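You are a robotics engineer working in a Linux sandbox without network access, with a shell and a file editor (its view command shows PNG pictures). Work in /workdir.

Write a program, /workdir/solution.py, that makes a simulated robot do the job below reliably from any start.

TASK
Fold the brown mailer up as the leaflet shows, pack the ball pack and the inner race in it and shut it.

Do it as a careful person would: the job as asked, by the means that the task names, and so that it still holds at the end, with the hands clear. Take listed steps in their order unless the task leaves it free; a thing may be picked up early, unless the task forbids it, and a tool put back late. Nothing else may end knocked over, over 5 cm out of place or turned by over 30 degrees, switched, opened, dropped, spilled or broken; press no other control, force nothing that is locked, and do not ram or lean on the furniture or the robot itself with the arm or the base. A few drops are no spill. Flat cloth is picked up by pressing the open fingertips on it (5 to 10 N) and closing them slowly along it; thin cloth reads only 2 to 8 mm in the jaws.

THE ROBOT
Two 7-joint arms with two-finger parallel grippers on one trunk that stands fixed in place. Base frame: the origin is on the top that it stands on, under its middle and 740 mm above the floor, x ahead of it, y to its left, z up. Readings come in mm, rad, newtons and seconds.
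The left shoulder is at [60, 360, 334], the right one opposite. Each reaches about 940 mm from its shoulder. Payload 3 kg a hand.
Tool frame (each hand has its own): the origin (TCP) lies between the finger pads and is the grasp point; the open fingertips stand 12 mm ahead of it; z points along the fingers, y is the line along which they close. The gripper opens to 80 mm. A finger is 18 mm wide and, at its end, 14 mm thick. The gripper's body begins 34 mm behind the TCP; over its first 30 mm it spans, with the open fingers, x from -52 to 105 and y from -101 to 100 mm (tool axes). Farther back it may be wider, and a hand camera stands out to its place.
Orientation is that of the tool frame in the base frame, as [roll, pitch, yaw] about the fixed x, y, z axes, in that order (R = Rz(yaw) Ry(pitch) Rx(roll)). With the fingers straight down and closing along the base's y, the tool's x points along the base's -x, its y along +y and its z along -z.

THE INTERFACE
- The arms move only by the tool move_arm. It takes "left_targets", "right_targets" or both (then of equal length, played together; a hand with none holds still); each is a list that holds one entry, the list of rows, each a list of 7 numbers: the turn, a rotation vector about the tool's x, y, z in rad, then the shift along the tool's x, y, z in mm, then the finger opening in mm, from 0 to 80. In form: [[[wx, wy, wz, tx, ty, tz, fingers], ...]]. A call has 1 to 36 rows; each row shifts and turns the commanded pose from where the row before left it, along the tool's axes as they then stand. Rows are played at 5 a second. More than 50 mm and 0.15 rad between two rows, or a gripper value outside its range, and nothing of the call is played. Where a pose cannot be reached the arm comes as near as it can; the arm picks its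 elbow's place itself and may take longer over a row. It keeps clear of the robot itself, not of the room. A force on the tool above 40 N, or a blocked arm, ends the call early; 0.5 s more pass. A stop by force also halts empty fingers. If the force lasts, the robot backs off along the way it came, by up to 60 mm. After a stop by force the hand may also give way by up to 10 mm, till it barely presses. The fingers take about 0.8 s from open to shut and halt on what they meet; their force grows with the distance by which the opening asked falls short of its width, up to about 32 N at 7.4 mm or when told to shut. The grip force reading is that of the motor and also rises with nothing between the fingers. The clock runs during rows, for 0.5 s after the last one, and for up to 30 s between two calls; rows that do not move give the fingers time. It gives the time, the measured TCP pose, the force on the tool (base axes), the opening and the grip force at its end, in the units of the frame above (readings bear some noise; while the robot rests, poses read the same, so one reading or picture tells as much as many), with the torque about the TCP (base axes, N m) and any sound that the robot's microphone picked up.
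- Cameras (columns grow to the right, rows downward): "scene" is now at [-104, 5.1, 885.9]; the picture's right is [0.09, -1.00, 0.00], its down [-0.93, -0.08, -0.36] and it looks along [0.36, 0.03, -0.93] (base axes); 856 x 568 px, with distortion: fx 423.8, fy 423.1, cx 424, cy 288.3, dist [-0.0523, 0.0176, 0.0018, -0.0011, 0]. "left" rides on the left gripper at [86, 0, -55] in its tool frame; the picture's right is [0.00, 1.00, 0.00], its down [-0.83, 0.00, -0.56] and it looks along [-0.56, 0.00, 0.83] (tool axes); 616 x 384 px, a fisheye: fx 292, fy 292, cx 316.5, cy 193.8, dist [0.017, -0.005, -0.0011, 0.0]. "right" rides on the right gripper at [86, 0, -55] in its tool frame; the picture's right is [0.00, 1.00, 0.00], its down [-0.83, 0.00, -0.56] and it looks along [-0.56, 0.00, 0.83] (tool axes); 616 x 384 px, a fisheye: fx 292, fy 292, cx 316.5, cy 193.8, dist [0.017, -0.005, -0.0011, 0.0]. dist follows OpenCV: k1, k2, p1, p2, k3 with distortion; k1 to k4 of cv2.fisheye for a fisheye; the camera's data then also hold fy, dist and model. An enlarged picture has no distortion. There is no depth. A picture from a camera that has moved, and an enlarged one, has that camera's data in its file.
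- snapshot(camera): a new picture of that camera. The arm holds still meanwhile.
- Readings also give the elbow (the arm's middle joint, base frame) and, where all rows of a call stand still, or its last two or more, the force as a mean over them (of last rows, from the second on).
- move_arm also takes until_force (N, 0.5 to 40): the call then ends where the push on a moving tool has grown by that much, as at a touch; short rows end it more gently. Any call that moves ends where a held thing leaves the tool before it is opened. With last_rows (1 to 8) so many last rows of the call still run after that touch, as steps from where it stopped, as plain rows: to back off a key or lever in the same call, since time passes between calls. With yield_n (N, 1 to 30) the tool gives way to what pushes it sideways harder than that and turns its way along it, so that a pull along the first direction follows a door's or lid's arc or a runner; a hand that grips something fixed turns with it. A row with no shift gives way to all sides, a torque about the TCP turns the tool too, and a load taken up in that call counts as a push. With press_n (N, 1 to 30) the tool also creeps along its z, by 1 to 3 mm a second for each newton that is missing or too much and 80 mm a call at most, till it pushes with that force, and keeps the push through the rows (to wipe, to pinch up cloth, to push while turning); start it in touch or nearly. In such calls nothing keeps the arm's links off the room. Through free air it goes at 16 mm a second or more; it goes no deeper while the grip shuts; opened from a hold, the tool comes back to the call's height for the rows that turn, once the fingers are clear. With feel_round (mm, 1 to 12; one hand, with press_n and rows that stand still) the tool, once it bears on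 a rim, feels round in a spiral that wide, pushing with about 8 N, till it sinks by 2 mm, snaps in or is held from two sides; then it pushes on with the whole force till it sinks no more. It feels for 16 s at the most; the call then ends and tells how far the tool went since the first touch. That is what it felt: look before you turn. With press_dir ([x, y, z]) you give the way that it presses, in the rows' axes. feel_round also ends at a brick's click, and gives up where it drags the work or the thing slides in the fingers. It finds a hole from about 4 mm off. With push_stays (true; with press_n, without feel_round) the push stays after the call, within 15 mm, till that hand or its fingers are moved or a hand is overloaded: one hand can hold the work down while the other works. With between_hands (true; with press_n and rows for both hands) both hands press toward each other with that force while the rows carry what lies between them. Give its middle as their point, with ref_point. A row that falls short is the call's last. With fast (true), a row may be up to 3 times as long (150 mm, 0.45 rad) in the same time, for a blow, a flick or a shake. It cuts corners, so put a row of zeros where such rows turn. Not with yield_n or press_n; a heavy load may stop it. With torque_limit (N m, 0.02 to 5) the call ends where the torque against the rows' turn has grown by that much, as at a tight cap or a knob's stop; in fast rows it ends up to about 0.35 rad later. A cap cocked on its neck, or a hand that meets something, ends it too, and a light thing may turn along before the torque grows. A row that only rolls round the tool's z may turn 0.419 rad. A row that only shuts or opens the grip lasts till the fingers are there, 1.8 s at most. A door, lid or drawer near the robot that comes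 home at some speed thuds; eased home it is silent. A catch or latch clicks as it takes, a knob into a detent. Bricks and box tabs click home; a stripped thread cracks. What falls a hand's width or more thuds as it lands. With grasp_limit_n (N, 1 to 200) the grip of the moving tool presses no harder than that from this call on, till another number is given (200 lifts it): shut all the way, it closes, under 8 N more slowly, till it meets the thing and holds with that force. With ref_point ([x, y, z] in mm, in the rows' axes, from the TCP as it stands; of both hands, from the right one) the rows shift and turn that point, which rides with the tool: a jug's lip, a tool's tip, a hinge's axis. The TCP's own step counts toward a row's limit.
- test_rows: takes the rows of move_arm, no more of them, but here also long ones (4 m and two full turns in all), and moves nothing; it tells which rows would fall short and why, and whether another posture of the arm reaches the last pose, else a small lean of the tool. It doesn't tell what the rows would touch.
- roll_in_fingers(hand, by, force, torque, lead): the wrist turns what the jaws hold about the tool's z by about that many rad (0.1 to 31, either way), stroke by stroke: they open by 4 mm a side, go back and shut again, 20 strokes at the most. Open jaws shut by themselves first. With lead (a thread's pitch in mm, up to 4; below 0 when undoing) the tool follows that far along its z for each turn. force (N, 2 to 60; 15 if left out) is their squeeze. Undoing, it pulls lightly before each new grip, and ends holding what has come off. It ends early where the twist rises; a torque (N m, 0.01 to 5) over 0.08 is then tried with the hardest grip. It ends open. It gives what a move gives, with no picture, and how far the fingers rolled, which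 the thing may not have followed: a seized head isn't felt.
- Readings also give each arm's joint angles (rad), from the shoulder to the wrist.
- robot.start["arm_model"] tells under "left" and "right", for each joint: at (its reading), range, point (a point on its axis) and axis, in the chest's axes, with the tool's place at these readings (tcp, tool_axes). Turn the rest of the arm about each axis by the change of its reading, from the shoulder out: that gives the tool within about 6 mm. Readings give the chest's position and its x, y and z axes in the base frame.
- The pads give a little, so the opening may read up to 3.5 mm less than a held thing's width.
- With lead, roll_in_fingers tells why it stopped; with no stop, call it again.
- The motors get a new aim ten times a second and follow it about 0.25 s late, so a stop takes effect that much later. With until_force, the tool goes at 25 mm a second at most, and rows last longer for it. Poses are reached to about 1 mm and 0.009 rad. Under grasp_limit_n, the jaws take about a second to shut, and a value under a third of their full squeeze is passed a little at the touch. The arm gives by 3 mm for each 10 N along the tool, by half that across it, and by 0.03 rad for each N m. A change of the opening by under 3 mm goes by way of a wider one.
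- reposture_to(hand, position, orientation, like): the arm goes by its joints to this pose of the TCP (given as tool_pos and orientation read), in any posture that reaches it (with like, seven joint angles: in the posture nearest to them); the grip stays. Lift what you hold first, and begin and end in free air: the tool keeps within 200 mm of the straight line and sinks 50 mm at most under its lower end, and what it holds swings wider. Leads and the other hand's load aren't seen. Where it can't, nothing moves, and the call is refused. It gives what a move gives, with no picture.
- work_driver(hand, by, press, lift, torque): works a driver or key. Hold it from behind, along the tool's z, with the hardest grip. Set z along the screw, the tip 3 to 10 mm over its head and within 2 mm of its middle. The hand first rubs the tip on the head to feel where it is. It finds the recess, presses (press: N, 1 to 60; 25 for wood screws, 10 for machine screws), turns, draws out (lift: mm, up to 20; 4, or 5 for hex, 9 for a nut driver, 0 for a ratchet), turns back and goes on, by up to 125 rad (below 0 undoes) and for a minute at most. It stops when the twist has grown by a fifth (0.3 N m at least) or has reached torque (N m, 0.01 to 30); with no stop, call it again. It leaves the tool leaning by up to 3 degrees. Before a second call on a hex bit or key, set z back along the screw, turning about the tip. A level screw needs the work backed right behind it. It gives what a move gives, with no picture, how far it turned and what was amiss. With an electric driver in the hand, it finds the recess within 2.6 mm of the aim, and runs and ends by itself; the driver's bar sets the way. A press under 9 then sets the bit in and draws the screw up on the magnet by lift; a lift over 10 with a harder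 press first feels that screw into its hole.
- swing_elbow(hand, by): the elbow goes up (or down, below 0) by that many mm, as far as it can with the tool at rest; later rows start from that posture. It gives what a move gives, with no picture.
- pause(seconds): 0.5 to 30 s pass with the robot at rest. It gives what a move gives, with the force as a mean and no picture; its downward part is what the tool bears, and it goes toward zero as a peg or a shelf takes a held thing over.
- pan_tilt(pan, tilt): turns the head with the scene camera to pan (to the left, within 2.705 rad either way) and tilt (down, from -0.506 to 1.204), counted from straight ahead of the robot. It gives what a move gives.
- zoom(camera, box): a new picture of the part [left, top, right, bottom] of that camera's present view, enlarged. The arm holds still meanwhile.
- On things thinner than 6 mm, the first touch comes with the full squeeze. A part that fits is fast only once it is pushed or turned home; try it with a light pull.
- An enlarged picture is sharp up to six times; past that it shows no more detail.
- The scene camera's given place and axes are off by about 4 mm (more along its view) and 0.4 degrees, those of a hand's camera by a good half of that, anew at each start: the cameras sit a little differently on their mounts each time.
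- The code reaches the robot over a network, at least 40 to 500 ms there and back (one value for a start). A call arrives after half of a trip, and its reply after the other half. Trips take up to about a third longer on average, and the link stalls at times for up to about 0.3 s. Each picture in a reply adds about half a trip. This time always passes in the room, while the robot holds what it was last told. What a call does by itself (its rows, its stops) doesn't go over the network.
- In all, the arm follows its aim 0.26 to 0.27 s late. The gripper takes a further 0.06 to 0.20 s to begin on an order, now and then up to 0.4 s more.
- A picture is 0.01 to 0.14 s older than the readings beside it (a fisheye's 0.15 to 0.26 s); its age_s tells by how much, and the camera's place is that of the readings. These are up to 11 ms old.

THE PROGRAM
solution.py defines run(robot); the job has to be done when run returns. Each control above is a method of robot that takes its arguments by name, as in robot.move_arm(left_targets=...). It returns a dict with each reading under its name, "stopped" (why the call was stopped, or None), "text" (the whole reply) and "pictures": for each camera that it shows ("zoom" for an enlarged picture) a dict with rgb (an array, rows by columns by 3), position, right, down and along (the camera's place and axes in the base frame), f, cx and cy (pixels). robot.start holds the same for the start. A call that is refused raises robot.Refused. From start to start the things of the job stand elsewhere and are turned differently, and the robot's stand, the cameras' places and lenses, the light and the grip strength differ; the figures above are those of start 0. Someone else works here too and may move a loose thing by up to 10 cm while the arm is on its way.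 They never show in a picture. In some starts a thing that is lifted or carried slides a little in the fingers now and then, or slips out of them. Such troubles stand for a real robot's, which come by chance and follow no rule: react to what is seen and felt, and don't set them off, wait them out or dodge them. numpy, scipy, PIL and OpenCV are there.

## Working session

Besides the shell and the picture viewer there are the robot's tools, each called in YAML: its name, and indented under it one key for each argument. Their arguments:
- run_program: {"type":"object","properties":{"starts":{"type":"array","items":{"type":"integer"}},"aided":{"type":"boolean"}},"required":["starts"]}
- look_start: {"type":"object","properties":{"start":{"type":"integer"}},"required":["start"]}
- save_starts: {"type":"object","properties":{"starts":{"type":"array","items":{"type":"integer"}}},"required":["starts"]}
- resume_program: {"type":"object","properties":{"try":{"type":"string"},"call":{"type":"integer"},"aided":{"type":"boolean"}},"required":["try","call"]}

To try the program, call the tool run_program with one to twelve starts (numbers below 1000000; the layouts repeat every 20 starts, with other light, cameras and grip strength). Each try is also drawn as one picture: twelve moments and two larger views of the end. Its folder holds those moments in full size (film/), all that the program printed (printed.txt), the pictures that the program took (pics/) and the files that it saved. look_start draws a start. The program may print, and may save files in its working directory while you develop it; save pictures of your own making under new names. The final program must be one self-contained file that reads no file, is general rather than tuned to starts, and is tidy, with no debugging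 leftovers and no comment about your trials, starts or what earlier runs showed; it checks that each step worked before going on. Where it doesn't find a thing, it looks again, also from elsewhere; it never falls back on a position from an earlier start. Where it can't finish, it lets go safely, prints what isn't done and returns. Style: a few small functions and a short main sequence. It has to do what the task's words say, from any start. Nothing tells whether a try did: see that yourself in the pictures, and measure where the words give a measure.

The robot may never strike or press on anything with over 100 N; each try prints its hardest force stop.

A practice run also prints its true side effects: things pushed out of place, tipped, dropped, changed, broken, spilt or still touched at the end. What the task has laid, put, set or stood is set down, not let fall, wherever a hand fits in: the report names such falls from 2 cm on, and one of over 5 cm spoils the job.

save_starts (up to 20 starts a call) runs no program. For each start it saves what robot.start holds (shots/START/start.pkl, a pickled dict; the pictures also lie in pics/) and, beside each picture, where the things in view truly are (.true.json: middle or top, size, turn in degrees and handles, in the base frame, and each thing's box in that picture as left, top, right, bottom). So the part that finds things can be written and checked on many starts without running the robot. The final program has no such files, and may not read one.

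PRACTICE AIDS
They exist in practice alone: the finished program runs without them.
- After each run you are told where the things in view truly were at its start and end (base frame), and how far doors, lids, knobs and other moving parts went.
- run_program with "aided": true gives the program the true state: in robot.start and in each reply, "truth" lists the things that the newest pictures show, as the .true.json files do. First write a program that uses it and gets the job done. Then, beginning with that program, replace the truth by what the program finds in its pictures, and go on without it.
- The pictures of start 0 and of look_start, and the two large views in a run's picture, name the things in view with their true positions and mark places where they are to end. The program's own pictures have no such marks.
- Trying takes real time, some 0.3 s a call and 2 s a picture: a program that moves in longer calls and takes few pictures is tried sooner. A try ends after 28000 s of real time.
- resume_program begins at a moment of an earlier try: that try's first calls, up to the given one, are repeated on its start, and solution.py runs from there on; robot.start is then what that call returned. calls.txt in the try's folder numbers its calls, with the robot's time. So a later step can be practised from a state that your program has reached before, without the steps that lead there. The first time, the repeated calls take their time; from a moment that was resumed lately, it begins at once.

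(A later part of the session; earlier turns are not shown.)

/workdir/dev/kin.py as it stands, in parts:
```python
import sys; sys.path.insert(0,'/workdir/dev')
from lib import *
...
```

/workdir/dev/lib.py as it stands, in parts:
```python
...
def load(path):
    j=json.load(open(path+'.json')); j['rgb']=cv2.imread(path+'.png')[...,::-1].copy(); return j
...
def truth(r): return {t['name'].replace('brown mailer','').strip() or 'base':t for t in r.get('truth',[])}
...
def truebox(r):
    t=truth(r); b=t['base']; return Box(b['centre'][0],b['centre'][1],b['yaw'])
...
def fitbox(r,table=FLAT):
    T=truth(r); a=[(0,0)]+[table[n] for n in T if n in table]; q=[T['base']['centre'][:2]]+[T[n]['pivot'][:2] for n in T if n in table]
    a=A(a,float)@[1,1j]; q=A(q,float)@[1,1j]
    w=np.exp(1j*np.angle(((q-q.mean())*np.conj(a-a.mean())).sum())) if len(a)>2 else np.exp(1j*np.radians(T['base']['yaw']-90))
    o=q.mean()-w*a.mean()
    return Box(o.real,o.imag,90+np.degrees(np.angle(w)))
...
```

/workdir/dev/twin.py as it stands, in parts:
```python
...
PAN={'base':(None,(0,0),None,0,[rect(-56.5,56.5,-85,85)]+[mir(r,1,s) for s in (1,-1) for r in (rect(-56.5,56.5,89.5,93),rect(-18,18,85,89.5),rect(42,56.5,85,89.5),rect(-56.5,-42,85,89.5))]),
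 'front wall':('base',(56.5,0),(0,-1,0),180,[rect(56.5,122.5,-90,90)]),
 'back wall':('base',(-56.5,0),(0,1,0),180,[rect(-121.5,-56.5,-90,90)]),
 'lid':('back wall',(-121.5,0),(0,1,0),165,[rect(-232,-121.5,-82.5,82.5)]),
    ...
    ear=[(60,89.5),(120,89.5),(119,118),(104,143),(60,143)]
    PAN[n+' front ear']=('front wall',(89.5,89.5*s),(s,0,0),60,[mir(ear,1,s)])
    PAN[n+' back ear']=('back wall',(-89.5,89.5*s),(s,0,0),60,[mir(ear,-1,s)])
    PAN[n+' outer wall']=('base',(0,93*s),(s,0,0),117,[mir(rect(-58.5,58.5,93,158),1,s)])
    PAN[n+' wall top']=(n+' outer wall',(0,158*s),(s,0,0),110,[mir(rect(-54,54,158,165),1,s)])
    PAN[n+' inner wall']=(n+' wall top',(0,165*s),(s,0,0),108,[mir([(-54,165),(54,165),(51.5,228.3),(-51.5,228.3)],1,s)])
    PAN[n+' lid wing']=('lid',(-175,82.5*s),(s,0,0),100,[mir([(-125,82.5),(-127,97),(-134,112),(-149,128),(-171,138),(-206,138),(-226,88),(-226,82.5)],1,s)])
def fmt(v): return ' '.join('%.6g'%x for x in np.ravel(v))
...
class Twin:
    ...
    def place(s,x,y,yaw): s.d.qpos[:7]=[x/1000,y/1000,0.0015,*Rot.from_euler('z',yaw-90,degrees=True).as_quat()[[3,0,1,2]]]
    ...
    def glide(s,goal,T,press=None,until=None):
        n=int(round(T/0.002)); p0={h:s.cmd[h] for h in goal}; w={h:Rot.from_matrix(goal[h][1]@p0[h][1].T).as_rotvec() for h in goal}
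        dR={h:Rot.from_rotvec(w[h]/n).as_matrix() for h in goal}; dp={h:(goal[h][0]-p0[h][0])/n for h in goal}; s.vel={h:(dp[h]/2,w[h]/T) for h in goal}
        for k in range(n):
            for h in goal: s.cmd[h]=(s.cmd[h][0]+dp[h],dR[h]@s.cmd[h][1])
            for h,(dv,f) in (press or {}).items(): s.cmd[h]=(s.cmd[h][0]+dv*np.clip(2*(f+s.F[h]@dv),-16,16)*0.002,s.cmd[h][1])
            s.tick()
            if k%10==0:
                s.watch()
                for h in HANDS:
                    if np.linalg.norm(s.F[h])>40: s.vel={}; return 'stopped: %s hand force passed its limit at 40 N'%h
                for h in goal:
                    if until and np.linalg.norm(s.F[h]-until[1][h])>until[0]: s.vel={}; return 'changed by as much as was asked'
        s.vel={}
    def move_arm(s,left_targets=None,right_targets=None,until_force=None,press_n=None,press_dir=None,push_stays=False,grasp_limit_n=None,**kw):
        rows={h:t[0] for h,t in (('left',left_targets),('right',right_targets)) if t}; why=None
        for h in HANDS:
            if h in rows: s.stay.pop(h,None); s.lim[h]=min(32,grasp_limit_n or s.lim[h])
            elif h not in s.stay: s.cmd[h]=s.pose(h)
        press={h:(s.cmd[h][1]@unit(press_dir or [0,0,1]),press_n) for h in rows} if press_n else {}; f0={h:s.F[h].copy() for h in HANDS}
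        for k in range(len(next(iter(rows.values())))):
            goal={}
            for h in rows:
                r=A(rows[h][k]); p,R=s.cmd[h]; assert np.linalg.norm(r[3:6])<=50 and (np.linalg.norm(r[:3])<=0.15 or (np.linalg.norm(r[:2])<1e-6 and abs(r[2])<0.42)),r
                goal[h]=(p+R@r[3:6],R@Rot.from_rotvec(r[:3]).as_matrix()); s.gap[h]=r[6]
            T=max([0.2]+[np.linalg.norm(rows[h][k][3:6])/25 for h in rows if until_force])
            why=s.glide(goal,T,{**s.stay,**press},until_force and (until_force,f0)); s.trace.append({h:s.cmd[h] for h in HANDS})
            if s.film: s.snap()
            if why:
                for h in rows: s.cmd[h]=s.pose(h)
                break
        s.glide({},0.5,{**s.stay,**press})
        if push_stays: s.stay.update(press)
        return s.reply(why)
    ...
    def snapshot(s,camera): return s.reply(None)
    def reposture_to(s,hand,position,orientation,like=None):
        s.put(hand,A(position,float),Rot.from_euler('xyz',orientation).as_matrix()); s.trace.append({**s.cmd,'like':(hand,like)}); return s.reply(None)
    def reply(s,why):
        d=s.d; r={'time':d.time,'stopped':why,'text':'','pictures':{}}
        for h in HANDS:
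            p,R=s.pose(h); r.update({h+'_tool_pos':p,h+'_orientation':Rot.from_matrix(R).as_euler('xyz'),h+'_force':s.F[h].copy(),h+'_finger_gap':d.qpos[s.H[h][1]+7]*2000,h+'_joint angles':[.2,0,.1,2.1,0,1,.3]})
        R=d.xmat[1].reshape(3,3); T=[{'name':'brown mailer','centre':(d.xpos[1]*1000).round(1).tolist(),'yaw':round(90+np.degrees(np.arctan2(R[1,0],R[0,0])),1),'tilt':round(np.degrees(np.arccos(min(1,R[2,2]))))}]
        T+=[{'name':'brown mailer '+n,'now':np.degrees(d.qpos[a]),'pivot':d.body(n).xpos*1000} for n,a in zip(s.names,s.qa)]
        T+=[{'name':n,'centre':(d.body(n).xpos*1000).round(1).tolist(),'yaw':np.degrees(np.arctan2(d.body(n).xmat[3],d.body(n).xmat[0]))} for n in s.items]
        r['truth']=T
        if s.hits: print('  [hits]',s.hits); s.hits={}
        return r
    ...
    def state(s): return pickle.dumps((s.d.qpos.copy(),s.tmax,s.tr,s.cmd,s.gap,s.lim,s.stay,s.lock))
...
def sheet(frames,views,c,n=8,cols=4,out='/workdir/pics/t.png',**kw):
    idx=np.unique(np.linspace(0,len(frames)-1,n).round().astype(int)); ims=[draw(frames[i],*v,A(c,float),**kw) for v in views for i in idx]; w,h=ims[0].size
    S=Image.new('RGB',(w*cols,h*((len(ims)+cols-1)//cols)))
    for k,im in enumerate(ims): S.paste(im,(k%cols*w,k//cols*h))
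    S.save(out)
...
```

```bash
cd /workdir
cat > dev/core.py <<'EOF'
import numpy as np
import cv2
from scipy.spatial.transform import Rotation

X, Y, Z = np.eye(3)
LEFT, RIGHT = 1, -1
NAME = {LEFT: "left", RIGHT: "right"}
DOWN = np.diag([-1.0, 1.0, -1.0])


class Failed(Exception):
    """A step did not do what it should."""


def vec(*v):
    return np.array(v, float)


def rot(axis, degrees):
    return Rotation.from_rotvec(np.radians(degrees) * axis).as_matrix()


def lean(azimuth, pitch):
    """Fingers down, the wrist leaning by pitch toward azimuth, the camera on the other side."""
    return rot(Z, azimuth) @ rot(Y, pitch) @ DOWN


def between(a, b, step, turn):
    """Poses on the straight way from pose a to pose b, without a."""
    w = Rotation.from_matrix(a[1].T @ b[1]).as_rotvec()
    n = int(max(1, np.ceil(np.linalg.norm(b[0] - a[0]) / step), np.ceil(np.linalg.norm(w) / turn)))
    return [(a[0] + (b[0] - a[0]) * k / n, a[1] @ Rotation.from_rotvec(w * k / n).as_matrix())
            for k in range(1, n + 1)]


class Place:
    """A level frame on the table."""

    def __init__(self, x, y, heading):
        self.at, self.heading, self.axes = vec(x, y, 0), (heading + 180) % 360 - 180, rot(Z, heading)

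    def point(self, *p):
        return self.at + self.axes @ np.ravel(p)

    def local(self, p):
        return (p - self.at) @ self.axes

    def pose(self, p, axes):
        return self.point(p), self.axes @ axes

    def turned(self, degrees):
        return Place(*self.at[:2], self.heading + degrees)


class Arms:
    """Keeps the commanded poses and plays ways through (position, axes[, opening]) stops."""

    def __init__(self, robot):
        self.robot, self.reading = robot, robot.start
        self.aim = {h: self.pose(h) for h in NAME}
        self.opening = {h: float(np.clip(self.read(h, "finger_gap"), 0, 80)) for h in NAME}

    def read(self, hand, what):
        return np.array(self.reading[f"{NAME[hand]}_{what}"], float)

    def pose(self, hand):
        return self.read(hand, "tool_pos"), Rotation.from_euler("xyz", self.read(hand, "orientation")).as_matrix()

    def rows(self, hand, stops, step, turn):
        rows = []
        for stop in stops:
            way = between(self.aim[hand], stop, step, turn)
            opening = stop[2] if len(stop) > 2 else self.opening[hand]
            for k, (p, axes) in enumerate(way, 1):
                p0, axes0 = self.aim[hand]
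                gap = self.opening[hand] + (opening - self.opening[hand]) * k / len(way)
                rows.append([*Rotation.from_matrix(axes0.T @ axes).as_rotvec(), *(p - p0) @ axes0, gap])
                self.aim[hand] = p, axes
            self.opening[hand] = opening
        return np.array(rows)

    def play(self, ways, step=40, turn=0.13, **options):
        """Returns whether a touch that was asked for ended the move."""
        rows = {h: self.rows(h, stops, step, turn) for h, stops in ways.items()}
        count = max(map(len, rows.values()))
        for h, r in rows.items():
            rows[h] = np.vstack([r] + [r[-1] * np.eye(7)[6]] * (count - len(r)))
        for k in range(0, count, 36):
            targets = {f"{NAME[h]}_targets": [r[k:k + 36].tolist()] for h, r in rows.items()}
            self.reading = self.robot.move_arm(**targets, **options)
            stopped = self.reading["stopped"]
            if stopped:
                break
        for h in NAME:
            if stopped or h not in ways or "press_n" in options:
                self.aim[h] = self.pose(h)
        if stopped and "as much as was asked" not in stopped:
            raise Failed(stopped)
        return bool(stopped)

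    def go(self, hand, *stops, **options):
        return self.play({hand: stops}, **options)

    def shifted(self, hand, *by):
        return self.aim[hand][0] + np.ravel(by), self.aim[hand][1]

    def fingers(self, hand, opening, **options):
        self.go(hand, *[(*self.aim[hand], opening)] * 4, **options)
        return float(self.read(hand, "finger_gap"))

    def touch_down(self, hand, depth, force=2.5):
        if not self.go(hand, self.shifted(hand, 0, 0, -depth), step=0.7, until_force=force):
            raise Failed("nothing under the fingers")

    def press(self, hand, force):
        down = self.aim[hand][1].T @ -Z
        self.go(hand, *[self.aim[hand]] * 6, press_n=force, press_dir=down.tolist(), push_stays=True)

    def repose(self, hand, pose, like):
        self.reading = self.robot.reposture_to(
            hand=NAME[hand], position=pose[0].tolist(), like=list(like),
            orientation=Rotation.from_matrix(pose[1]).as_euler("xyz").tolist())
        self.aim = {h: self.pose(h) for h in NAME}


def fingertip(axes, toward, opening=0):
    """From the TCP to the fingers' corner that stands out most in a direction."""
    side = np.tanh(6 * (toward @ axes))
    return axes @ vec(8 * side[0], (13 + opening / 2) * side[1], 11.5)
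EOF
cat > dev/job.py <<'EOF'
from core import *

FRONT, SIDE, WALL = 56.5, 93.0, 65.0


def rest_pose(hand):
    return vec(480, 380 * hand, 340), DOWN


def rest(arms, *hands):
    ways = {}
    for hand in hands:
        p, axes = arms.aim[hand]
        ways[hand] = [(vec(p[0], p[1], max(p[2], 200)), axes), rest_pose(hand)]
    arms.play(ways)


def nudge(arms, blank, side, degrees):
    """Pushes one side flap forward by its back edge, so that the blank swings about its other side."""
    hand, axes = -side, blank.axes @ lean(0, 30)
    edge, pivot = vec(-53.5, 180 * side, 0), vec(-68, -98 * side, 0)
    start = blank.point(edge - 14 * X) - fingertip(axes, -Z)
    arms.go(hand, (vec(420, 0, 260), DOWN, 0), (start + vec(60, 0, 160), axes), (start + 40 * Z, axes), (start + 6 * Z, axes))
    arms.touch_down(hand, 9, force=2)
    low = arms.aim[hand][0] - start + 0.9 * Z
    way = [(start + low, axes)]
    for a in np.linspace(0, degrees, 2 + int(degrees / 3)):
        swing = rot(Z, -side * a)
        turned = swing @ axes
        way.append((blank.point(pivot + swing @ (edge - 2 * X - pivot)) - fingertip(turned, -Z) + low[2] * Z, turned))
    arms.go(hand, *way, step=9)
    arms.go(hand, arms.shifted(hand, -6, 0, 12), arms.shifted(hand, 0, 0, 200), rest_pose(hand))


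def bring_to_edge(arms, eyes):
    """Walks the flat blank forward till its front wall juts out over the table's edge."""
    for _ in range(7):
        blank = eyes.flat_blank()
        short = eyes.edge - 62 - 68 - blank.point(-68, 0, 0)[0]
        if short < 18 and abs(blank.heading) < 12:
            return blank
        swing = max(np.degrees(short / 98), abs(blank.heading))
        beyond = min((swing - abs(blank.heading)) / 2, 24)
        nudge(arms, blank, LEFT if blank.heading > 0 else RIGHT, abs(blank.heading) + (beyond if beyond > 5 else 2 * beyond))
    raise Failed("the blank did not come to the table's edge")


def hold_down(arms, hand, place, point, axes, opening=0, force=22):
    p, axes = place.pose(point, axes)
    p = p - fingertip(axes, -Z)
    arms.go(hand, (p + 160 * Z, axes, opening), (p + 5 * Z, axes))
    arms.touch_down(hand, 9)
    arms.press(hand, force)


def raise_front_wall(arms, blank):
    def behind(angle, radius=54):
        axes = lean(-33, np.interp(angle, [30, 90, 150], [85, 60, 25]))
        swing = blank.axes @ rot(Y, -angle)
        spot = blank.point(FRONT, -62, 1.5) + swing @ vec(radius, 0, -1.5)
        return spot - fingertip(axes, swing @ vec(-0.2, 0, 1)), axes

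    hold_down(arms, LEFT, blank, (-8, 65, 3), lean(0, -12))
    p, axes = behind(0)
    arms.go(RIGHT, (p + vec(70, -45, 150), axes, 0), (p + vec(45, -30, -10), axes), (p - 8 * Z, axes))
    arms.go(RIGHT, *map(behind, np.arange(0, 139, 6)))
    arms.go(RIGHT, *map(behind, np.arange(132, 60, -12)), (behind(66)[0] + vec(30, -20, 20), behind(66)[1]))
    rest(arms, LEFT, RIGHT)


def grip_front_wall(arms, hand, box, y, axes):
    """box: x points toward the lid."""
    p, axes = box.pose((-FRONT, y, 52), axes)
    out = box.axes @ vec(-8, 0, 0)
    arms.go(hand, (p + out + 110 * Z, axes, 60), (p + out, axes))
    arms.go(hand, (p + out / 2, axes, 30), (p, axes, 12), (p, axes, 0))
    if not 0.5 < arms.fingers(hand, 0) < 6:
        raise Failed("the front wall is not in the fingers")


def let_go(arms, hand, box):
    out = box.axes @ vec(-8, 0, 0)
    arms.go(hand, (*arms.aim[hand], 14), (*arms.shifted(hand, out / 2), 30), (*arms.shifted(hand, out), 50),
            arms.shifted(hand, out), arms.shifted(hand, out + 90 * Z))


def slide(arms, hand, box, *goals):
    """Slides the box, which the hand grips, through the given places."""
    p, axes = arms.aim[hand]
    grip, way, last = (box.local(p), box.axes.T @ axes), [], box
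    for goal in goals:
        turn = (goal.heading - last.heading + 180) % 360 - 180
        count = 1 + int(max(abs(turn) / 5, np.linalg.norm(goal.at - last.at) / 15))
        for k in np.arange(1, count + 1) / count:
            way.append(Place(*(last.at + k * (goal.at - last.at))[:2], last.heading + k * turn).pose(*grip))
        last = goal
    arms.go(hand, *way)
    return last


def turn_round(arms, eyes, blank):
    box = blank.turned(180)
    arms.go(RIGHT, (vec(430, -150, 260), DOWN))
    grip_front_wall(arms, RIGHT, box, 35, lean(-90, 0))
    x = eyes.edge - 95
    box = slide(arms, RIGHT, box, Place(x + 15, 0, 170), Place(x + 15, 0, 90), Place(x, 30, 0))
    let_go(arms, RIGHT, box)
    return box


def raise_back_wall(arms, box):
    def behind(angle):
        swing = rot(Y, -angle)
        axes = swing @ rot(X, -25) @ np.column_stack([-Z, X, -Y])
        radius = np.interp(angle, [20, 80], [112, 78])
        spot = vec(FRONT, 66, 1.5) + swing @ vec(radius, 0, -1.5)
        return box.pose(spot - fingertip(axes, swing @ vec(-0.5, 0, 1), 80), axes)

    hold_down(arms, RIGHT, box, (-10, -30, 3), DOWN)
    p, axes = behind(0)
    arms.go(LEFT, (p + vec(40, 170, 200), axes, 80), (p + vec(10, 150, -25), axes), (p - 25 * Z, axes))
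    arms.go(LEFT, *map(behind, [*range(0, 86, 5), *range(80, 35, -10)]))
    arms.go(RIGHT, arms.shifted(RIGHT, 0, 0, 130))
    hold_down(arms, RIGHT, box, (0, -152, 3), lean(90, -20), opening=70)
    arms.go(LEFT, *map(behind, range(45, 146, 5)))
    arms.go(LEFT, *map(behind, range(140, 55, -10)))
    arms.go(LEFT, arms.shifted(LEFT, 20, 130, 20))
    arms.go(RIGHT, arms.shifted(RIGHT, 0, 0, 130))
EOF
cat > dev/drive.py <<'EOF'
import sys,os,traceback; sys.path.insert(0,'/workdir/dev')
from job import *
import job, core, lib
np.set_printoptions(precision=1,suppress=True,linewidth=200)
class Spy:
    """logs each call"""
    def __init__(s,robot,level=1): s.r=robot; s.start=robot.start; s.n=0; s.Refused=robot.Refused; s.level=level; s.last=robot.start
    def __getattr__(s,name):
        f=getattr(s.r,name)
        def call(**kw):
            r=f(**kw); s.n+=1; s.last=r
            st=[x.name for x in traceback.extract_stack() if x.filename.endswith('job.py')]; ln=[x.lineno for x in traceback.extract_stack() if x.filename.endswith('job.py')]
            hs=[h for h in ('left','right') if h+'_targets' in kw or kw.get('hand')==h]
            t=' '.join('%s p%s F%s g%.1f q%s'%(h[0],np.round(r[h+'_tool_pos']).astype(int).tolist(),np.round(r[h+'_force']).astype(int).tolist(),r[h+'_finger_gap'],np.round(r[h+'_joint angles'],1).tolist()) for h in hs).replace(', ',',')
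            txt=r.get('text','') or ''; snd=[l for l in txt.split('\n') if 'sound' in l.lower() or 'heard' in l.lower() or 'short' in l.lower() or 'not reach' in l.lower()]
            with open('log.txt','a') as o: print(s.n,'%.0f'%r.get('time',0),name[:4],'%s:%s'%(st[-1][:12],ln[-1]) if st else '',t,(r.get('stopped') or '')[-60:],*snd,'|',brief(r),file=o)
            return r
        return call
SH={'front wall':'F','back wall':'B','lid':'L','tuck':'T','lid tuck':'T','front ear':'fe','back ear':'be','outer wall':'o','wall top':'t','inner wall':'i','lid wing':'w'}
def brief(r):
    T=lib.truth(r); out=[]
    for n,t in T.items():
        if 'now' in t and abs(t['now'])>=2.5:
            w=n.split(); out.append((w[0][0]+SH.get(' '.join(w[1:]),n) if w[0] in('left','right') else SH.get(n,n))+'%.0f'%t['now'])
    b=T.get('base')
    return ' '.join(out)+(' @%.0f,%.0f,%.0f y%.0f t%.0f'%(*b['centre'],b['yaw']%360,b['tilt']) if b else '')
EDGE={}
class TrueEyes:
    def __init__(s,arms,edge=400): s.arms=arms; s.edge=edge
    def flat_blank(s):
        r=s.arms.robot.snapshot(camera='scene'); B=lib.fitbox(r) if max([abs(t.get('now',0)) for t in lib.truth(r).values()])<3 else lib.truebox(r)
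        return Place(B.o[0],B.o[1],np.degrees(np.arctan2(B.R[1,0],B.R[0,0])))
    def box(s): return s.flat_blank().turned(180)
EOF
cat > dev/t1.py <<'EOF'
from drive import *
import twin,time
if os.path.exists('log.txt'): os.remove('log.txt')
T=twin.Twin(230,-18,71,400); T.film=True
arms=Arms(Spy(T)); eyes=TrueEyes(arms)
try:
    rest(arms,LEFT,RIGHT)
    b=bring_to_edge(arms,eyes); print('edge',b.at,b.heading); T.frames=[]
    raise_front_wall(arms,b); box=turn_round(arms,eyes,eyes.flat_blank()); box=eyes.box(); print(box.at,box.heading); T.frames=[]
    raise_back_wall(arms,box)
except Failed as e: print('FAILED',e)
open('/tmp/s1.pkl','wb').write(T.state())
twin.sheet(T.frames,[(-120,25)],[350,0,80],n=12,sc=0.55)
EOF
cd dev; time python3 t1.py; cut -c1-200 log.txt | sed 's/ q\[[^]]*\]//g'
```

```text
edge [349.6   9.3   0. ] 1.3371268644414442
[316.1  30.7   0. ] -0.8999999999999773
  [hits] {('left lid wing/0', 'Hleft blackbox'): 91.1}
  [hits] {('left lid wing/0', 'Hleft blackbox'): 97.0}
  [hits] {('left lid wing/0', 'Hleft blackbox'): 98.3}
  [hits] {('left lid wing/0', 'Hleft blackbox'): 102.2}
  [hits] {('left lid wing/0', 'Hleft blackbox'): 102.8}
  [hits] {('left lid wing/0', 'Hleft blackbox'): 104.5, ('right lid wing/0', 'Hright blackbox'): 107.1}
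  [hits] {('right lid wing/0', 'Hright blackbox'): 109.2, ('left lid wing/0', 'Hleft blackbox'): 109.2}
  [hits] {('right lid wing/0', 'Hright blackbox'): 113.1}
1 2 move rest:15 l p[480,380,340] F[0,0,0] g80.0 r p[480,-380,340] F[0,0,0] g80.0  |  @230,-18,2 y71 t0
2 2 snap bring_to_edg:38   |  @230,-18,2 y71 t0
3 7 move nudge:23 l p[106,-166,20] F[0,0,0] g-0.0  |  @230,-18,2 y71 t0
4 9 move nudge:24 l p[106,-166,14] F[0,0,0] g-0.0 changed by as much as was asked |  @230,-18,2 y71 t0
5 16 move nudge:31 l p[308,-159,15] F[0,0,0] g-0.0  |  @314,23,2 y107 t0
6 21 move nudge:32 l p[480,380,340] F[0,0,0] g-0.0  |  @314,24,2 y107 t0
7 21 snap bring_to_edg:38   |  @314,24,2 y107 t0
8 26 move nudge:23 r p[197,176,20] F[0,0,0] g0.0  |  @314,24,2 y107 t0
9 28 move nudge:24 r p[197,176,14] F[0,0,0] g-0.0 changed by as much as was asked |  @314,24,2 y107 t0
10 31 move nudge:31 r p[288,188,15] F[0,0,0] g0.0  |  @350,9,2 y91 t0
11 36 move nudge:32 r p[480,-380,340] F[0,0,0] g-0.0  |  @350,9,2 y91 t0
12 36 snap bring_to_edg:38   |  @350,9,2 y91 t0
13 40 move hold_down:51 l p[344,74,21] F[0,0,0] g-0.0  |  @350,9,2 y91 t0
14 42 move hold_down:52 l p[344,74,16] F[0,0,0] g-0.0 changed by as much as was asked |  @350,9,2 y91 t0
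15 43 move hold_down:53 l p[344,74,16] F[4,0,22] g0.0  |  @350,9,2 y91 t0
16 48 move raise_front_:65 r p[476,-50,-15] F[0,0,0] g-0.0  |  @350,9,2 y91 t0
17 53 move raise_front_:66 r p[378,-43,52] F[4,0,3] g-0.0  | F136 @347,9,2 y90 t0
18 55 move raise_front_:67 r p[479,-67,67] F[0,0,0] g0.0  | F74 @347,9,2 y90 t0
19 59 move rest:15 l p[480,380,334] F[0,0,0] g-0.0 r p[480,-380,340] F[0,0,0] g-0.0  | F74 @347,9,2 y90 t0
20 59 snap    | F74 @347,9,2 y90 t0
21 61 move turn_round:103 r p[430,-150,260] F[0,0,0] g-0.0  | F74 @347,9,2 y90 t0
22 64 move grip_front_w:75 r p[412,-26,52] F[0,0,0] g60.0  | F74 @347,9,2 y90 t0
23 65 move grip_front_w:76 r p[404,-26,52] F[0,0,0] g2.9  | F90 @347,8,2 y90 t0
24 67 move grip_front_w:77 r p[404,-26,52] F[0,0,0] g2.9  | F90 @347,8,2 y90 t0
25 74 move slide:97 r p[244,45,52] F[0,0,0] g2.9  | F89 @307,26,4 y284 t1
26 75 move slide:97 r p[248,65,52] F[0,0,0] g2.9  | F88 @305,31,4 y270 t2
27 77 move let_go:83 r p[241,65,142] F[0,0,0] g50.0  | F74 @316,31,2 y269 t0
28 77 snap    | F74 @316,31,2 y269 t0
29 81 move hold_down:51 r p[306,1,19] F[0,0,0] g0.0  | F74 @316,31,2 y269 t0
30 83 move hold_down:52 r p[306,1,15] F[0,0,0] g0.0 changed by as much as was asked | F74 @316,31,2 y269 t0
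31 85 move hold_down:53 r p[306,1,15] F[0,0,22] g0.0  | F74 @316,31,2 y269 t0
32 91 move raise_back_w:121 l p[538,100,-37] F[0,0,0] g80.0  | F74 @316,31,2 y269 t0
33 97 move raise_back_w:122 l p[500,101,90] F[0,0,0] g80.0  | F74 B46 @316,31,2 y269 t0
34 98 move raise_back_w:123 r p[306,1,138] F[0,0,0] g0.0  | F74 B46 @316,31,2 y269 t0
35 102 move hold_down:51 r p[314,-118,17] F[0,2,8] g70.0  | F74 B46 @316,31,2 y269 t0
36 103 move hold_down:52 r p[314,-118,17] F[0,0,0] g70.0 changed by as much as was asked | F74 B46 @316,31,2 y269 t0
37 105 move hold_down:53 r p[314,-118,17] F[0,4,22] g70.0  | F74 B46 @316,30,2 y269 t0
38 109 move raise_back_w:125 l p[276,106,90] F[6,2,14] g79.7  | F74 B139 L7 rbe-7 ro-5 rt4 rw-35 lbe-4 lw12 @312,30,4 y271 t1
39 113 move raise_back_w:126 l p[457,102,118] F[0,0,0] g80.0  | F74 B124 L3 ro-6 rt5 rw-22 lw3 @312,30,4 y271 t2
40 114 move raise_back_w:127 l p[477,232,138] F[0,0,0] g80.0  | F74 B41 rw-14 lw3 @312,31,2 y271 t0
41 116 move raise_back_w:128 r p[314,-118,140] F[0,0,0] g70.0  | F74 B48 rw-14 lw3 @312,31,2 y271 t0
real	1m40.343s
user	1m39.942s
sys	0m0.240s
```

```bash
cd /workdir/dev; python3 - <<'EOF'
s=open('job.py').read()
a=s.index('def grip_front_wall'); b=s.index('def slide')
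s=s[:a]+'''def wall_grip(box, y, axes, angle, rise=0):
    """The pose that holds the front wall by its top, at that angle from flat. The box's x points to its lid."""
    swing = rot(Y, angle - 90)
    return box.pose(vec(-FRONT, y, 1.5 + rise) + swing @ vec(0, 0, 50), swing @ axes)


def grip_front_wall(arms, hand, box, y, axes):
    arms.go(hand, (*wall_grip(box, y, axes, 76, 120), 50), wall_grip(box, y, axes, 76))
    if not 0.5 < arms.fingers(hand, 0) < 6:
        raise Failed("the front wall is not in the fingers")


def let_go(arms, hand):
    p, axes = arms.aim[hand]
    arms.go(hand, (p, axes, 25), (p, axes, 45), (p, axes), (p - 40 * axes[:, 2], axes), (p - 40 * axes[:, 2] + 70 * Z, axes))


'''+s[b:]
s=s.replace("let_go(arms, RIGHT, box)","let_go(arms, RIGHT)").replace("rot(X, -25)","rot(X, -30)").replace("vec(FRONT, 66, 1.5)","vec(FRONT, 79, 1.5)").replace("(0, -152, 3), lean(90, -20), opening=70","(0, -200, 3), lean(90, 0), opening=66").replace("Place(x, 30, 0)","Place(x, 45, 0)")
open('job.py','w').write(s)
EOF
cat > ../solution.py <<'EOF'
import sys; sys.path.insert(0,'/workdir/dev')
from drive import *
def run(robot):
    arms=Arms(Spy(robot)); eyes=TrueEyes(arms,395)
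    try:
        rest(arms,LEFT,RIGHT)
        b=bring_to_edge(arms,eyes)
        raise_front_wall(arms,b); turn_round(arms,eyes,eyes.flat_blank())
        raise_back_wall(arms,eyes.box())
        rest(arms,LEFT,RIGHT); eyes.box()
    except Failed as e: print('FAILED',e)
EOF
```

```text
(no output)
```

run_program:
  starts: [0]
  aided: true

```text
start 0: the program ran to its end; ended at 12 s after 4 calls; force stops 0; side effects: none; picture: runs/021_start0/film.png
truly, at the start (base frame, mm): brown mailer middle [230.0, -18.0, 2.0], turned 71.0 degrees; ball pack middle [259.0, 381.0, 10.0], turned 33.0 degrees; brown mailer inside top [226.0, -16.0, 3.0], turned 71.0 degrees; inner race middle [225.0, -296.0, 10.0], turned 119.0 degrees; brown mailer front wall middle [314.0, -46.0, 2.0], turned to 0.0 degrees (shut 90.0, open 0.0); brown mailer right front ear middle [350.0, 63.0, 2.0], turned to -0.0 degrees (shut 90.0, open 0.0); brown mailer left front ear middle [276.0, -155.0, 2.0], turned to -0.0 degrees (shut 90.0, open 0.0); brown mailer right inner wall middle [293.0, 169.0, 2.0], turned to 0.0 degrees (shut 90.0, open 0.0); brown mailer right wall top middle [282.0, 136.0, 2.0], turned to 0.0 degrees (shut 90.0, open 0.0)
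truly, at the end (base frame, mm): brown mailer middle [230.0, -18.0, 2.0], turned 71.0 degrees; ball pack middle [259.0, 381.0, 10.0], turned 33.0 degrees; brown mailer inside top [226.0, -16.0, 3.0], turned 71.0 degrees; inner race middle [225.0, -296.0, 10.0], turned 119.0 degrees; brown mailer left wall top middle [178.0, -171.0, 2.0], turned to 0.0 degrees (shut 90.0, open 0.0); brown mailer left inner wall middle [167.0, -205.0, 2.0], turned to 0.0 degrees (shut 90.0, open 0.0); brown mailer left back ear middle [110.0, -99.0, 2.0], turned to 0.0 degrees (shut 90.0, open 0.0); brown mailer left outer wall middle [190.0, -137.0, 2.0], turned to -0.0 degrees (shut 90.0, open 0.0); brown mailer left lid wing middle [29.0, -62.0, 2.0], turned to 0.0 degrees (shut 90.0, open 0.0); brown mailer left front ear middle [276.0, -155.0, 2.0], turned to -0.0 degrees (shut 90.0, open 0.0); brown mailer back wall middle [145.0, 11.0, 2.0], turned to -0.0 degrees (shut 90.0, open 0.0); brown mailer lid middle [63.0, 39.0, 2.0], turned to -0.0 degrees (shut 90.0, open 0.0); brown mailer front wall middle [314.0, -46.0, 2.0], turned to 0.0 degrees (shut 90.0, open 0.0); brown mailer tuck flap middle [-17.0, 65.0, 2.0], turned to -0.0 degrees (shut 90.0, open 0.0); brown mailer right back ear middle [184.0, 119.0, 2.0], turned to 0.0 degrees (shut 90.0, open 0.0); brown mailer right lid wing middle [96.0, 139.0, 2.0], turned to 0.0 degrees (shut 90.0, open 0.0)
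truly, parts that move: brown mailer front wall turns from 90 (shut) to 0 (open) degrees: 0 at the start, 0 to 0 on the way, 0 at the end; brown mailer right front ear turns from 90 (shut) to 0 (open) degrees: -0 at the start, -0 to -0 on the way, -0 at the end; brown mailer left front ear turns from 90 (shut) to 0 (open) degrees: -0 at the start, -0 to -0 on the way, -0 at the end; brown mailer right inner wall turns from 90 (shut) to 0 (open) degrees: 0 at the start, 0 to 0 on the way, 0 at the end; brown mailer right wall top turns from 90 (shut) to 0 (open) degrees: 0 at the start, 0 to 0 on the way, 0 at the end; brown mailer left wall top turns from 90 (shut) to 0 (open) degrees: 0 at the start, 0 to 0 on the way, 0 at the end; brown mailer left inner wall turns from 90 (shut) to 0 (open) degrees: 0 at the start, 0 to 0 on the way, 0 at the end; brown mailer left back ear turns from 90 (shut) to 0 (open) degrees: 0 at the start, 0 to 0 on the way, 0 at the end
FAILED nothing under the fingers
```

```bash
cd /workdir; cat runs/021_start0/log.txt; cat runs/021_start0/calls.txt | cut -c1-300; grep -rn "until_force=2" runs/0*/solution.py | head -5 | cut -c1-220
```

```text
1 2 move rest:15 l p[480,381,340] F[0,0,0] g80.0 q[0.0,-0.4,-0.1,2.5,-0.0,1.1,-0.0] r p[479,-380,340] F[0,0,0] g80.0 q[0.1,-0.4,-0.1,2.5,-0.1,1.1,-0.0]  |  @230,-18,2 y71 t0
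2 0 snap bring_to_edg:38   |  @230,-18,2 y71 t0
3 8 move nudge:23 l p[121,-165,84] F[0,0,0] g0.0 q[0.7,0.6,0.6,2.1,0.1,0.9,0.9]  left hand out of reach, approached as far as the arm can: row 22 (row 22: the arm would meet the robot's body; short by 34.0 mm and 0.0 rad) |  @230,-18,2 y71 t0
4 12 move nudge:24 l p[121,-165,76] F[0,0,0] g0.0 q[0.7,0.6,0.6,2.1,0.1,0.9,0.9]  |  @230,-18,2 y71 t0
1 2.3 s move_arm
2 2.6 s snapshot
3 8.1 s move_arm
4 11.5 s move_arm
runs/018_start10/solution.py:35:        b.go('left',B.P(0,0,z+6),R,gap=gap,step=10); b.go('left',B.P(0,0,z-3),step=0.7,until_force=2)
runs/018_start14/solution.py:35:        b.go('left',B.P(0,0,z+6),R,gap=gap,step=10); b.go('left',B.P(0,0,z-3),step=0.7,until_force=2)
runs/018_start30/solution.py:35:        b.go('left',B.P(0,0,z+6),R,gap=gap,step=10); b.go('left',B.P(0,0,z-3),step=0.7,until_force=2)
runs/019_start10/solution.py:37:    b.go(h,B.P(0,-78,-2)-off,step=0.8,until_force=2)
runs/019_start14/solution.py:37:    b.go(h,B.P(0,-78,-2)-off,step=0.8,until_force=2)
```

```bash
cd /workdir; cat > dev/starts.py <<'EOF'
import json
from core import *
S={}
for i in range(20):
    T={t['name']:t for t in json.load(open(f'/workdir/shots/{i}/pics/000_scene.true.json'))['things']}
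    for c in ('left','right'):
        for t in json.load(open(f'/workdir/shots/{i}/pics/000_{c}.true.json'))['things']: T.setdefault(t['name'],t)
    b=T['brown mailer']; S[i]=(Place(*b['centre'][:2],b['yaw']-90),T.get('ball pack'),T.get('inner race'))
if __name__=='__main__':
    for i,(b,p,r) in S.items():
        s=1 if b.heading>0 else -1
        print(i,b.at[:2],b.heading,'push',b.point(-60,180*s,0)[:2].round(),'pack',p and (p['centre'][:2],p['yaw']),p and b.local(vec(*p['centre']))[:2].round(),'race',r and r['centre'][:2],r and b.local(vec(*r['centre']))[:2].round())
EOF
cd dev; python3 starts.py
cat > ../solution.py <<'EOF'
import sys; sys.path.insert(0,'/workdir/dev')
from drive import *
from starts import S
def run(robot):
    arms=Arms(robot); rest(arms,LEFT,RIGHT); first=True
    for i,(b,_,_) in S.items():
        side=1 if b.heading>0 else -1; hand=-side; out=[]
        for az,pitch in ((25,35),(45,35),(45,48),(70,30),(90,0)):
            axes=lean(az*hand,pitch); p=b.point(-67,180*side,0)-fingertip(axes,-Z)+Z
            keep=dict(arms.aim)
            rows=arms.rows(hand,[(vec(420,0,260),DOWN),(p+vec(60,0,160),axes),(p,axes)],400,3); arms.aim=keep
            r=robot.test_rows(**{NAME[hand]+'_targets':[rows.tolist()]})
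            if first: print(r['text']); first=False
            t=r['text']; import re
            m=re.findall(r'short by ([\d.]+) mm',t); out.append((m[-1]+('B' if 'body' in t else 'A' if 'other arm' in t else '?')) if m else 'ok')
        print(i,out)
EOF
```

```text
0 [230. -18.] -19.0 push [ 115. -169.] pack ([259.0, 381.0], 33.0) [-102.  387.] race [225.0, -296.0] [  86. -264.]
1 [269. -26.] -14.0 push [ 167. -186.] pack ([263.0, 397.0], -130.0) [-108.  409.] race [340.0, -283.0] [ 131. -232.]
2 [220. -15.] -16.0 push [ 113. -171.] pack ([350.0, 248.0], -62.0) [ 52. 289.] race [230.0, -305.0] [  90. -276.]
3 [206.   7.] 17.0 push [ 96. 162.] pack ([224.0, 314.0], 16.0) [107. 288.] race [174.0, -260.0] [-109. -246.]
4 [226. -12.] 15.0 push [121. 146.] pack ([299.0, 316.0], -109.0) [155. 298.] race [210.0, -295.0] [ -89. -269.]
5 [198. -24.] 28.0 push [ 61. 107.] pack ([225.0, 319.0], 93.0) [185. 290.] race [224.0, -289.0] [-101. -246.]
6 [247.  30.] 21.0 push [126. 177.] pack ([303.0, 393.0], -104.0) [182. 319.] race [257.0, -361.0] [-131. -369.]
7 [190.  -7.] 23.0 push [ 64. 135.] pack ([231.0, 354.0], -44.0) [179. 316.] race [334.0, -313.0] [  13. -338.]
8 [188.  30.] -28.0 push [  51. -101.] pack ([277.0, 322.0], 111.0) [-59. 300.] race [209.0, -305.0] [ 176. -286.]
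9 [245. -39.] 13.0 push [146. 123.] pack ([217.0, 333.0], -98.0) [ 56. 369.] race [203.0, -343.0] [-109. -287.]
10 [232.   9.] -2.0 push [ 166. -169.] pack ([139.0, 246.0], -54.0) [-101.  234.] race [69.0, -221.0] [-155. -236.]
11 [220.   6.] -33.0 push [  72. -112.] pack ([324.0, 324.0], -73.0) [-86. 323.] race [231.0, -346.0] [ 201. -289.]
12 [259.  31.] 20.0 push [141. 180.] pack ([259.0, 460.0], 168.0) [147. 403.] race [346.0, -238.0] [ -10. -283.]
13 [273.  32.] -30.0 push [131. -94.] pack ([209.0, 303.0], 99.0) [-191.  203.] race [228.0, -326.0] [ 140. -333.]
14 [283.  30.] 13.0 push [184. 192.] pack ([303.0, 345.0], -136.0) [ 90. 302.] race [331.0, -247.0] [ -16. -281.]
15 [248.  32.] 11.0 push [155. 197.] pack ([333.0, 278.0], -158.0) [130. 225.] race [329.0, -415.0] [  -6. -454.]
16 [255. -12.] 19.0 push [140. 139.] pack ([311.0, 333.0], -178.0) [165. 308.] race [190.0, -293.0] [-153. -245.]
17 [219.  48.] 11.0 push [126. 213.] pack ([262.0, 327.0], 59.0) [ 95. 266.] race [288.0, -286.0] [   4. -341.]
18 [253. -37.] -27.0 push [ 118. -170.] pack ([246.0, 388.0], -157.0) [-199.  375.] race [314.0, -338.0] [ 191. -240.]
19 [217.  11.] 24.0 push [ 89. 151.] pack ([342.0, 243.0], 98.0) [209. 161.] race [302.0, -336.0] [ -63. -352.]
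```

run_program:
  starts: [0]
  aided: true

```text
start 0: the program ran to its end; ended at 38 s after 101 calls; force stops 0; side effects: none; picture: runs/022_start0/film.png
truly, at the start (base frame, mm): brown mailer middle [230.0, -18.0, 2.0], turned 71.0 degrees; ball pack middle [259.0, 381.0, 10.0], turned 33.0 degrees; brown mailer inside top [226.0, -16.0, 3.0], turned 71.0 degrees; inner race middle [225.0, -296.0, 10.0], turned 119.0 degrees; brown mailer front wall middle [314.0, -46.0, 2.0], turned to 0.0 degrees (shut 90.0, open 0.0); brown mailer right front ear middle [350.0, 63.0, 2.0], turned to -0.0 degrees (shut 90.0, open 0.0); brown mailer left front ear middle [276.0, -155.0, 2.0], turned to -0.0 degrees (shut 90.0, open 0.0); brown mailer right inner wall middle [293.0, 169.0, 2.0], turned to 0.0 degrees (shut 90.0, open 0.0); brown mailer right wall top middle [282.0, 136.0, 2.0], turned to 0.0 degrees (shut 90.0, open 0.0)
truly, at the end (base frame, mm): brown mailer middle [230.0, -18.0, 2.0], turned 71.0 degrees; ball pack middle [259.0, 381.0, 10.0], turned 33.0 degrees; brown mailer inside top [226.0, -16.0, 3.0], turned 71.0 degrees; inner race middle [225.0, -296.0, 10.0], turned 119.0 degrees; brown mailer right inner wall middle [293.0, 169.0, 2.0], turned to 0.0 degrees (shut 90.0, open 0.0)
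truly, parts that move: brown mailer front wall turns from 90 (shut) to 0 (open) degrees: 0 at the start, 0 to 0 on the way, 0 at the end; brown mailer right front ear turns from 90 (shut) to 0 (open) degrees: -0 at the start, -0 to -0 on the way, -0 at the end; brown mailer left front ear turns from 90 (shut) to 0 (open) degrees: -0 at the start, -0 to -0 on the way, -0 at the end; brown mailer right inner wall turns from 90 (shut) to 0 (open) degrees: 0 at the start, 0 to 0 on the way, 0 at the end; brown mailer right wall top turns from 90 (shut) to 0 (open) degrees: 0 at the start, 0 to 0 on the way, 0 at the end
every row is in reach
0 ['ok', 'ok', 'ok', 'ok', '38.0B']
1 ['ok', 'ok', 'ok', 'ok', '27.0B']
2 ['ok', 'ok', 'ok', 'ok', '46.0B']
3 ['ok', 'ok', 'ok', 'ok', '49.0B']
4 ['ok', 'ok', 'ok', 'ok', '36.0B']
5 ['27.0B', '60.0B', '60.0B', '59.0B', '55.0B']
6 ['ok', 'ok', 'ok', 'ok', '37.0B']
7 ['5.0B', '16.0B', '25.0B', 'ok', '62.0B']
8 ['47.0B', '71.0B', '69.0B', '88.0B', '60.0B']
9 ['ok', 'ok', 'ok', 'ok', '16.0B']
10 ['ok', 'ok', 'ok', 'ok', '23.0B']
11 ['8.0B', '44.0B', '40.0B', '38.0B', '51.0B']
12 ['ok', 'ok', 'ok', 'ok', '33.0B']
13 ['ok', 'ok', 'ok', '4.0B', '20.0B']
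14 ['ok', 'ok', 'ok', 'ok', '24.0B']
15 ['ok', 'ok', 'ok', 'ok', '35.0B']
16 ['ok', 'ok', 'ok', 'ok', '22.0B']
17 ['ok', 'ok', 'ok', '39.0B', '57.0A']
18 ['ok', 'ok', 'ok', 'ok', '38.0B']
19 ['ok', 'ok', 'ok', 'ok', '49.0B']
```

```bash
cd /workdir; cat > solution.py <<'EOF'
import sys,re; sys.path.insert(0,'/workdir/dev')
from drive import *
from starts import S
def run(robot):
    arms=Arms(robot); rest(arms,LEFT,RIGHT)
    for i in (5,7,8,11,17,0):
      for Yc in (168,190,212):
        b=S[i][0]; side=1 if b.heading>0 else -1; hand=-side; out=[]
        for az,pitch in ((-25,50),(-12,50),(0,50),(12,50),(0,40),(12,40)):
            axes=lean(az*hand,pitch); p=b.point(-63,Yc*side,0)-fingertip(axes,-Z)+Z
            keep=dict(arms.aim)
            rows=arms.rows(hand,[(vec(420,0,260),DOWN),(p+vec(60,0,160),axes),(p,axes)],400,3); arms.aim=keep
            t=robot.test_rows(**{NAME[hand]+'_targets':[rows.tolist()]})['text']
            m=re.findall(r'short by ([\d.]+) mm',t); out.append((m[-1]+('B' if 'body' in t else 'A' if 'other arm' in t else '?')) if m else 'ok')
        print(i,Yc,*out)
EOF
```

```text
(no output)
```

run_program:
  starts: [0]
  aided: true

```text
start 0: the program ran to its end; ended at 41 s after 109 calls; force stops 0; side effects: none; picture: runs/023_start0/film.png
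truly, at the start (base frame, mm): brown mailer middle [230.0, -18.0, 2.0], turned 71.0 degrees; ball pack middle [259.0, 381.0, 10.0], turned 33.0 degrees; brown mailer inside top [226.0, -16.0, 3.0], turned 71.0 degrees; inner race middle [225.0, -296.0, 10.0], turned 119.0 degrees; brown mailer front wall middle [314.0, -46.0, 2.0], turned to 0.0 degrees (shut 90.0, open 0.0); brown mailer right front ear middle [350.0, 63.0, 2.0], turned to -0.0 degrees (shut 90.0, open 0.0); brown mailer left front ear middle [276.0, -155.0, 2.0], turned to -0.0 degrees (shut 90.0, open 0.0); brown mailer right inner wall middle [293.0, 169.0, 2.0], turned to 0.0 degrees (shut 90.0, open 0.0); brown mailer right wall top middle [282.0, 136.0, 2.0], turned to 0.0 degrees (shut 90.0, open 0.0)
truly, at the end (base frame, mm): brown mailer middle [230.0, -18.0, 2.0], turned 71.0 degrees; ball pack middle [259.0, 381.0, 10.0], turned 33.0 degrees; brown mailer inside top [226.0, -16.0, 3.0], turned 71.0 degrees; inner race middle [225.0, -296.0, 10.0], turned 119.0 degrees; brown mailer right inner wall middle [293.0, 169.0, 2.0], turned to 0.0 degrees (shut 90.0, open 0.0)
truly, parts that move: brown mailer front wall turns from 90 (shut) to 0 (open) degrees: 0 at the start, 0 to 0 on the way, 0 at the end; brown mailer right front ear turns from 90 (shut) to 0 (open) degrees: -0 at the start, -0 to -0 on the way, -0 at the end; brown mailer left front ear turns from 90 (shut) to 0 (open) degrees: -0 at the start, -0 to -0 on the way, -0 at the end; brown mailer right inner wall turns from 90 (shut) to 0 (open) degrees: 0 at the start, 0 to 0 on the way, 0 at the end; brown mailer right wall top turns from 90 (shut) to 0 (open) degrees: 0 at the start, 0 to 0 on the way, 0 at the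 end
5 168 ok ok ok ok ok ok
5 190 ok ok ok ok ok ok
5 212 71.0B ok ok ok ok ok
7 168 ok ok ok ok ok ok
7 190 91.0B ok ok ok ok ok
7 212 135.0B 125.0B 63.0B ok 91.0B ok
8 168 ok ok ok 24.0B ok 29.0B
8 190 ok ok ok 8.0B ok 9.0B
8 212 39.0B ok ok 9.0B ok 11.0B
11 168 ok ok ok ok ok ok
11 190 ok ok ok ok ok ok
11 212 65.0B ok ok ok ok ok
17 168 110.0B 51.0B ok ok 12.0B ok
17 190 126.0B 96.0B 44.0B ok 61.0B ok
17 212 151.0B 142.0B 117.0B 84.0B 123.0B 92.0B
0 168 ok ok ok ok ok ok
0 190 99.0B 37.0B ok ok ok ok
0 212 132.0B 107.0B 45.0B ok 71.0B 5.0B
```

```bash
cd /workdir/dev; python3 - <<'EOF'
s=open('job.py').read()
a=s.index('def nudge'); b=s.index('def bring_to_edge')
s=s[:a]+'''def nudge(arms, blank, side, degrees):
    """Pushes one side flap forward by its back edge, so that the blank swings about its other side."""
    hand, edge, pivot = -side, vec(-53.5, 178 * side, 0), vec(-68, -99 * side, 0)
    start = blank.point(edge - 16 * X)
    axes = lean(hand * np.interp(abs(start[1]), [100, 180], [0, 25]), 40)
    tip = fingertip(axes, -Z)
    start = start - tip
    arms.go(hand, (vec(440, 0, 240), axes, 0), (start + vec(90, 0, 110), axes), (start + 30 * Z, axes), (start + 5 * Z, axes))
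    arms.touch_down(hand, 9, force=2)
    height = (arms.aim[hand][0][2] + 0.9 + tip[2]) * Z
    way = [arms.shifted(hand, 0, 0, 0.9)]
    for a in np.linspace(0, degrees, 2 + int(degrees / 3)):
        way.append((blank.point(pivot + rot(Z, -side * a) @ (edge - 5 * X - pivot)) - tip + height, axes))
    arms.go(hand, *way, step=9)
    arms.go(hand, arms.shifted(hand, -6, 0, 12), arms.shifted(hand, 80, 0, 190), rest_pose(hand))


'''+s[b:]
s=s.replace("short / 98","short / 99")
open('job.py','w').write(s)
s=open('core.py').read()
s=s.replace('''            stopped = self.reading["stopped"]
''','''            stopped = self.reading["stopped"] or ("out of reach" if "out of reach" in self.reading["text"] else None)
''')
open('core.py','w').write(s)
EOF
sed -i "s/'lid tuck':'T'/'tuck flap':'T'/" drive.py
cat > ../solution.py <<'EOF'
import sys; sys.path.insert(0,'/workdir/dev')
from drive import *
def run(robot):
    arms=Arms(Spy(robot)); eyes=TrueEyes(arms,395)
    try:
        rest(arms,LEFT,RIGHT)
        b=bring_to_edge(arms,eyes)
        raise_front_wall(arms,b); turn_round(arms,eyes,eyes.flat_blank())
        raise_back_wall(arms,eyes.box())
        rest(arms,LEFT,RIGHT); eyes.box()
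    except Failed as e: print('FAILED',e)
EOF
```

```text
(no output)
```

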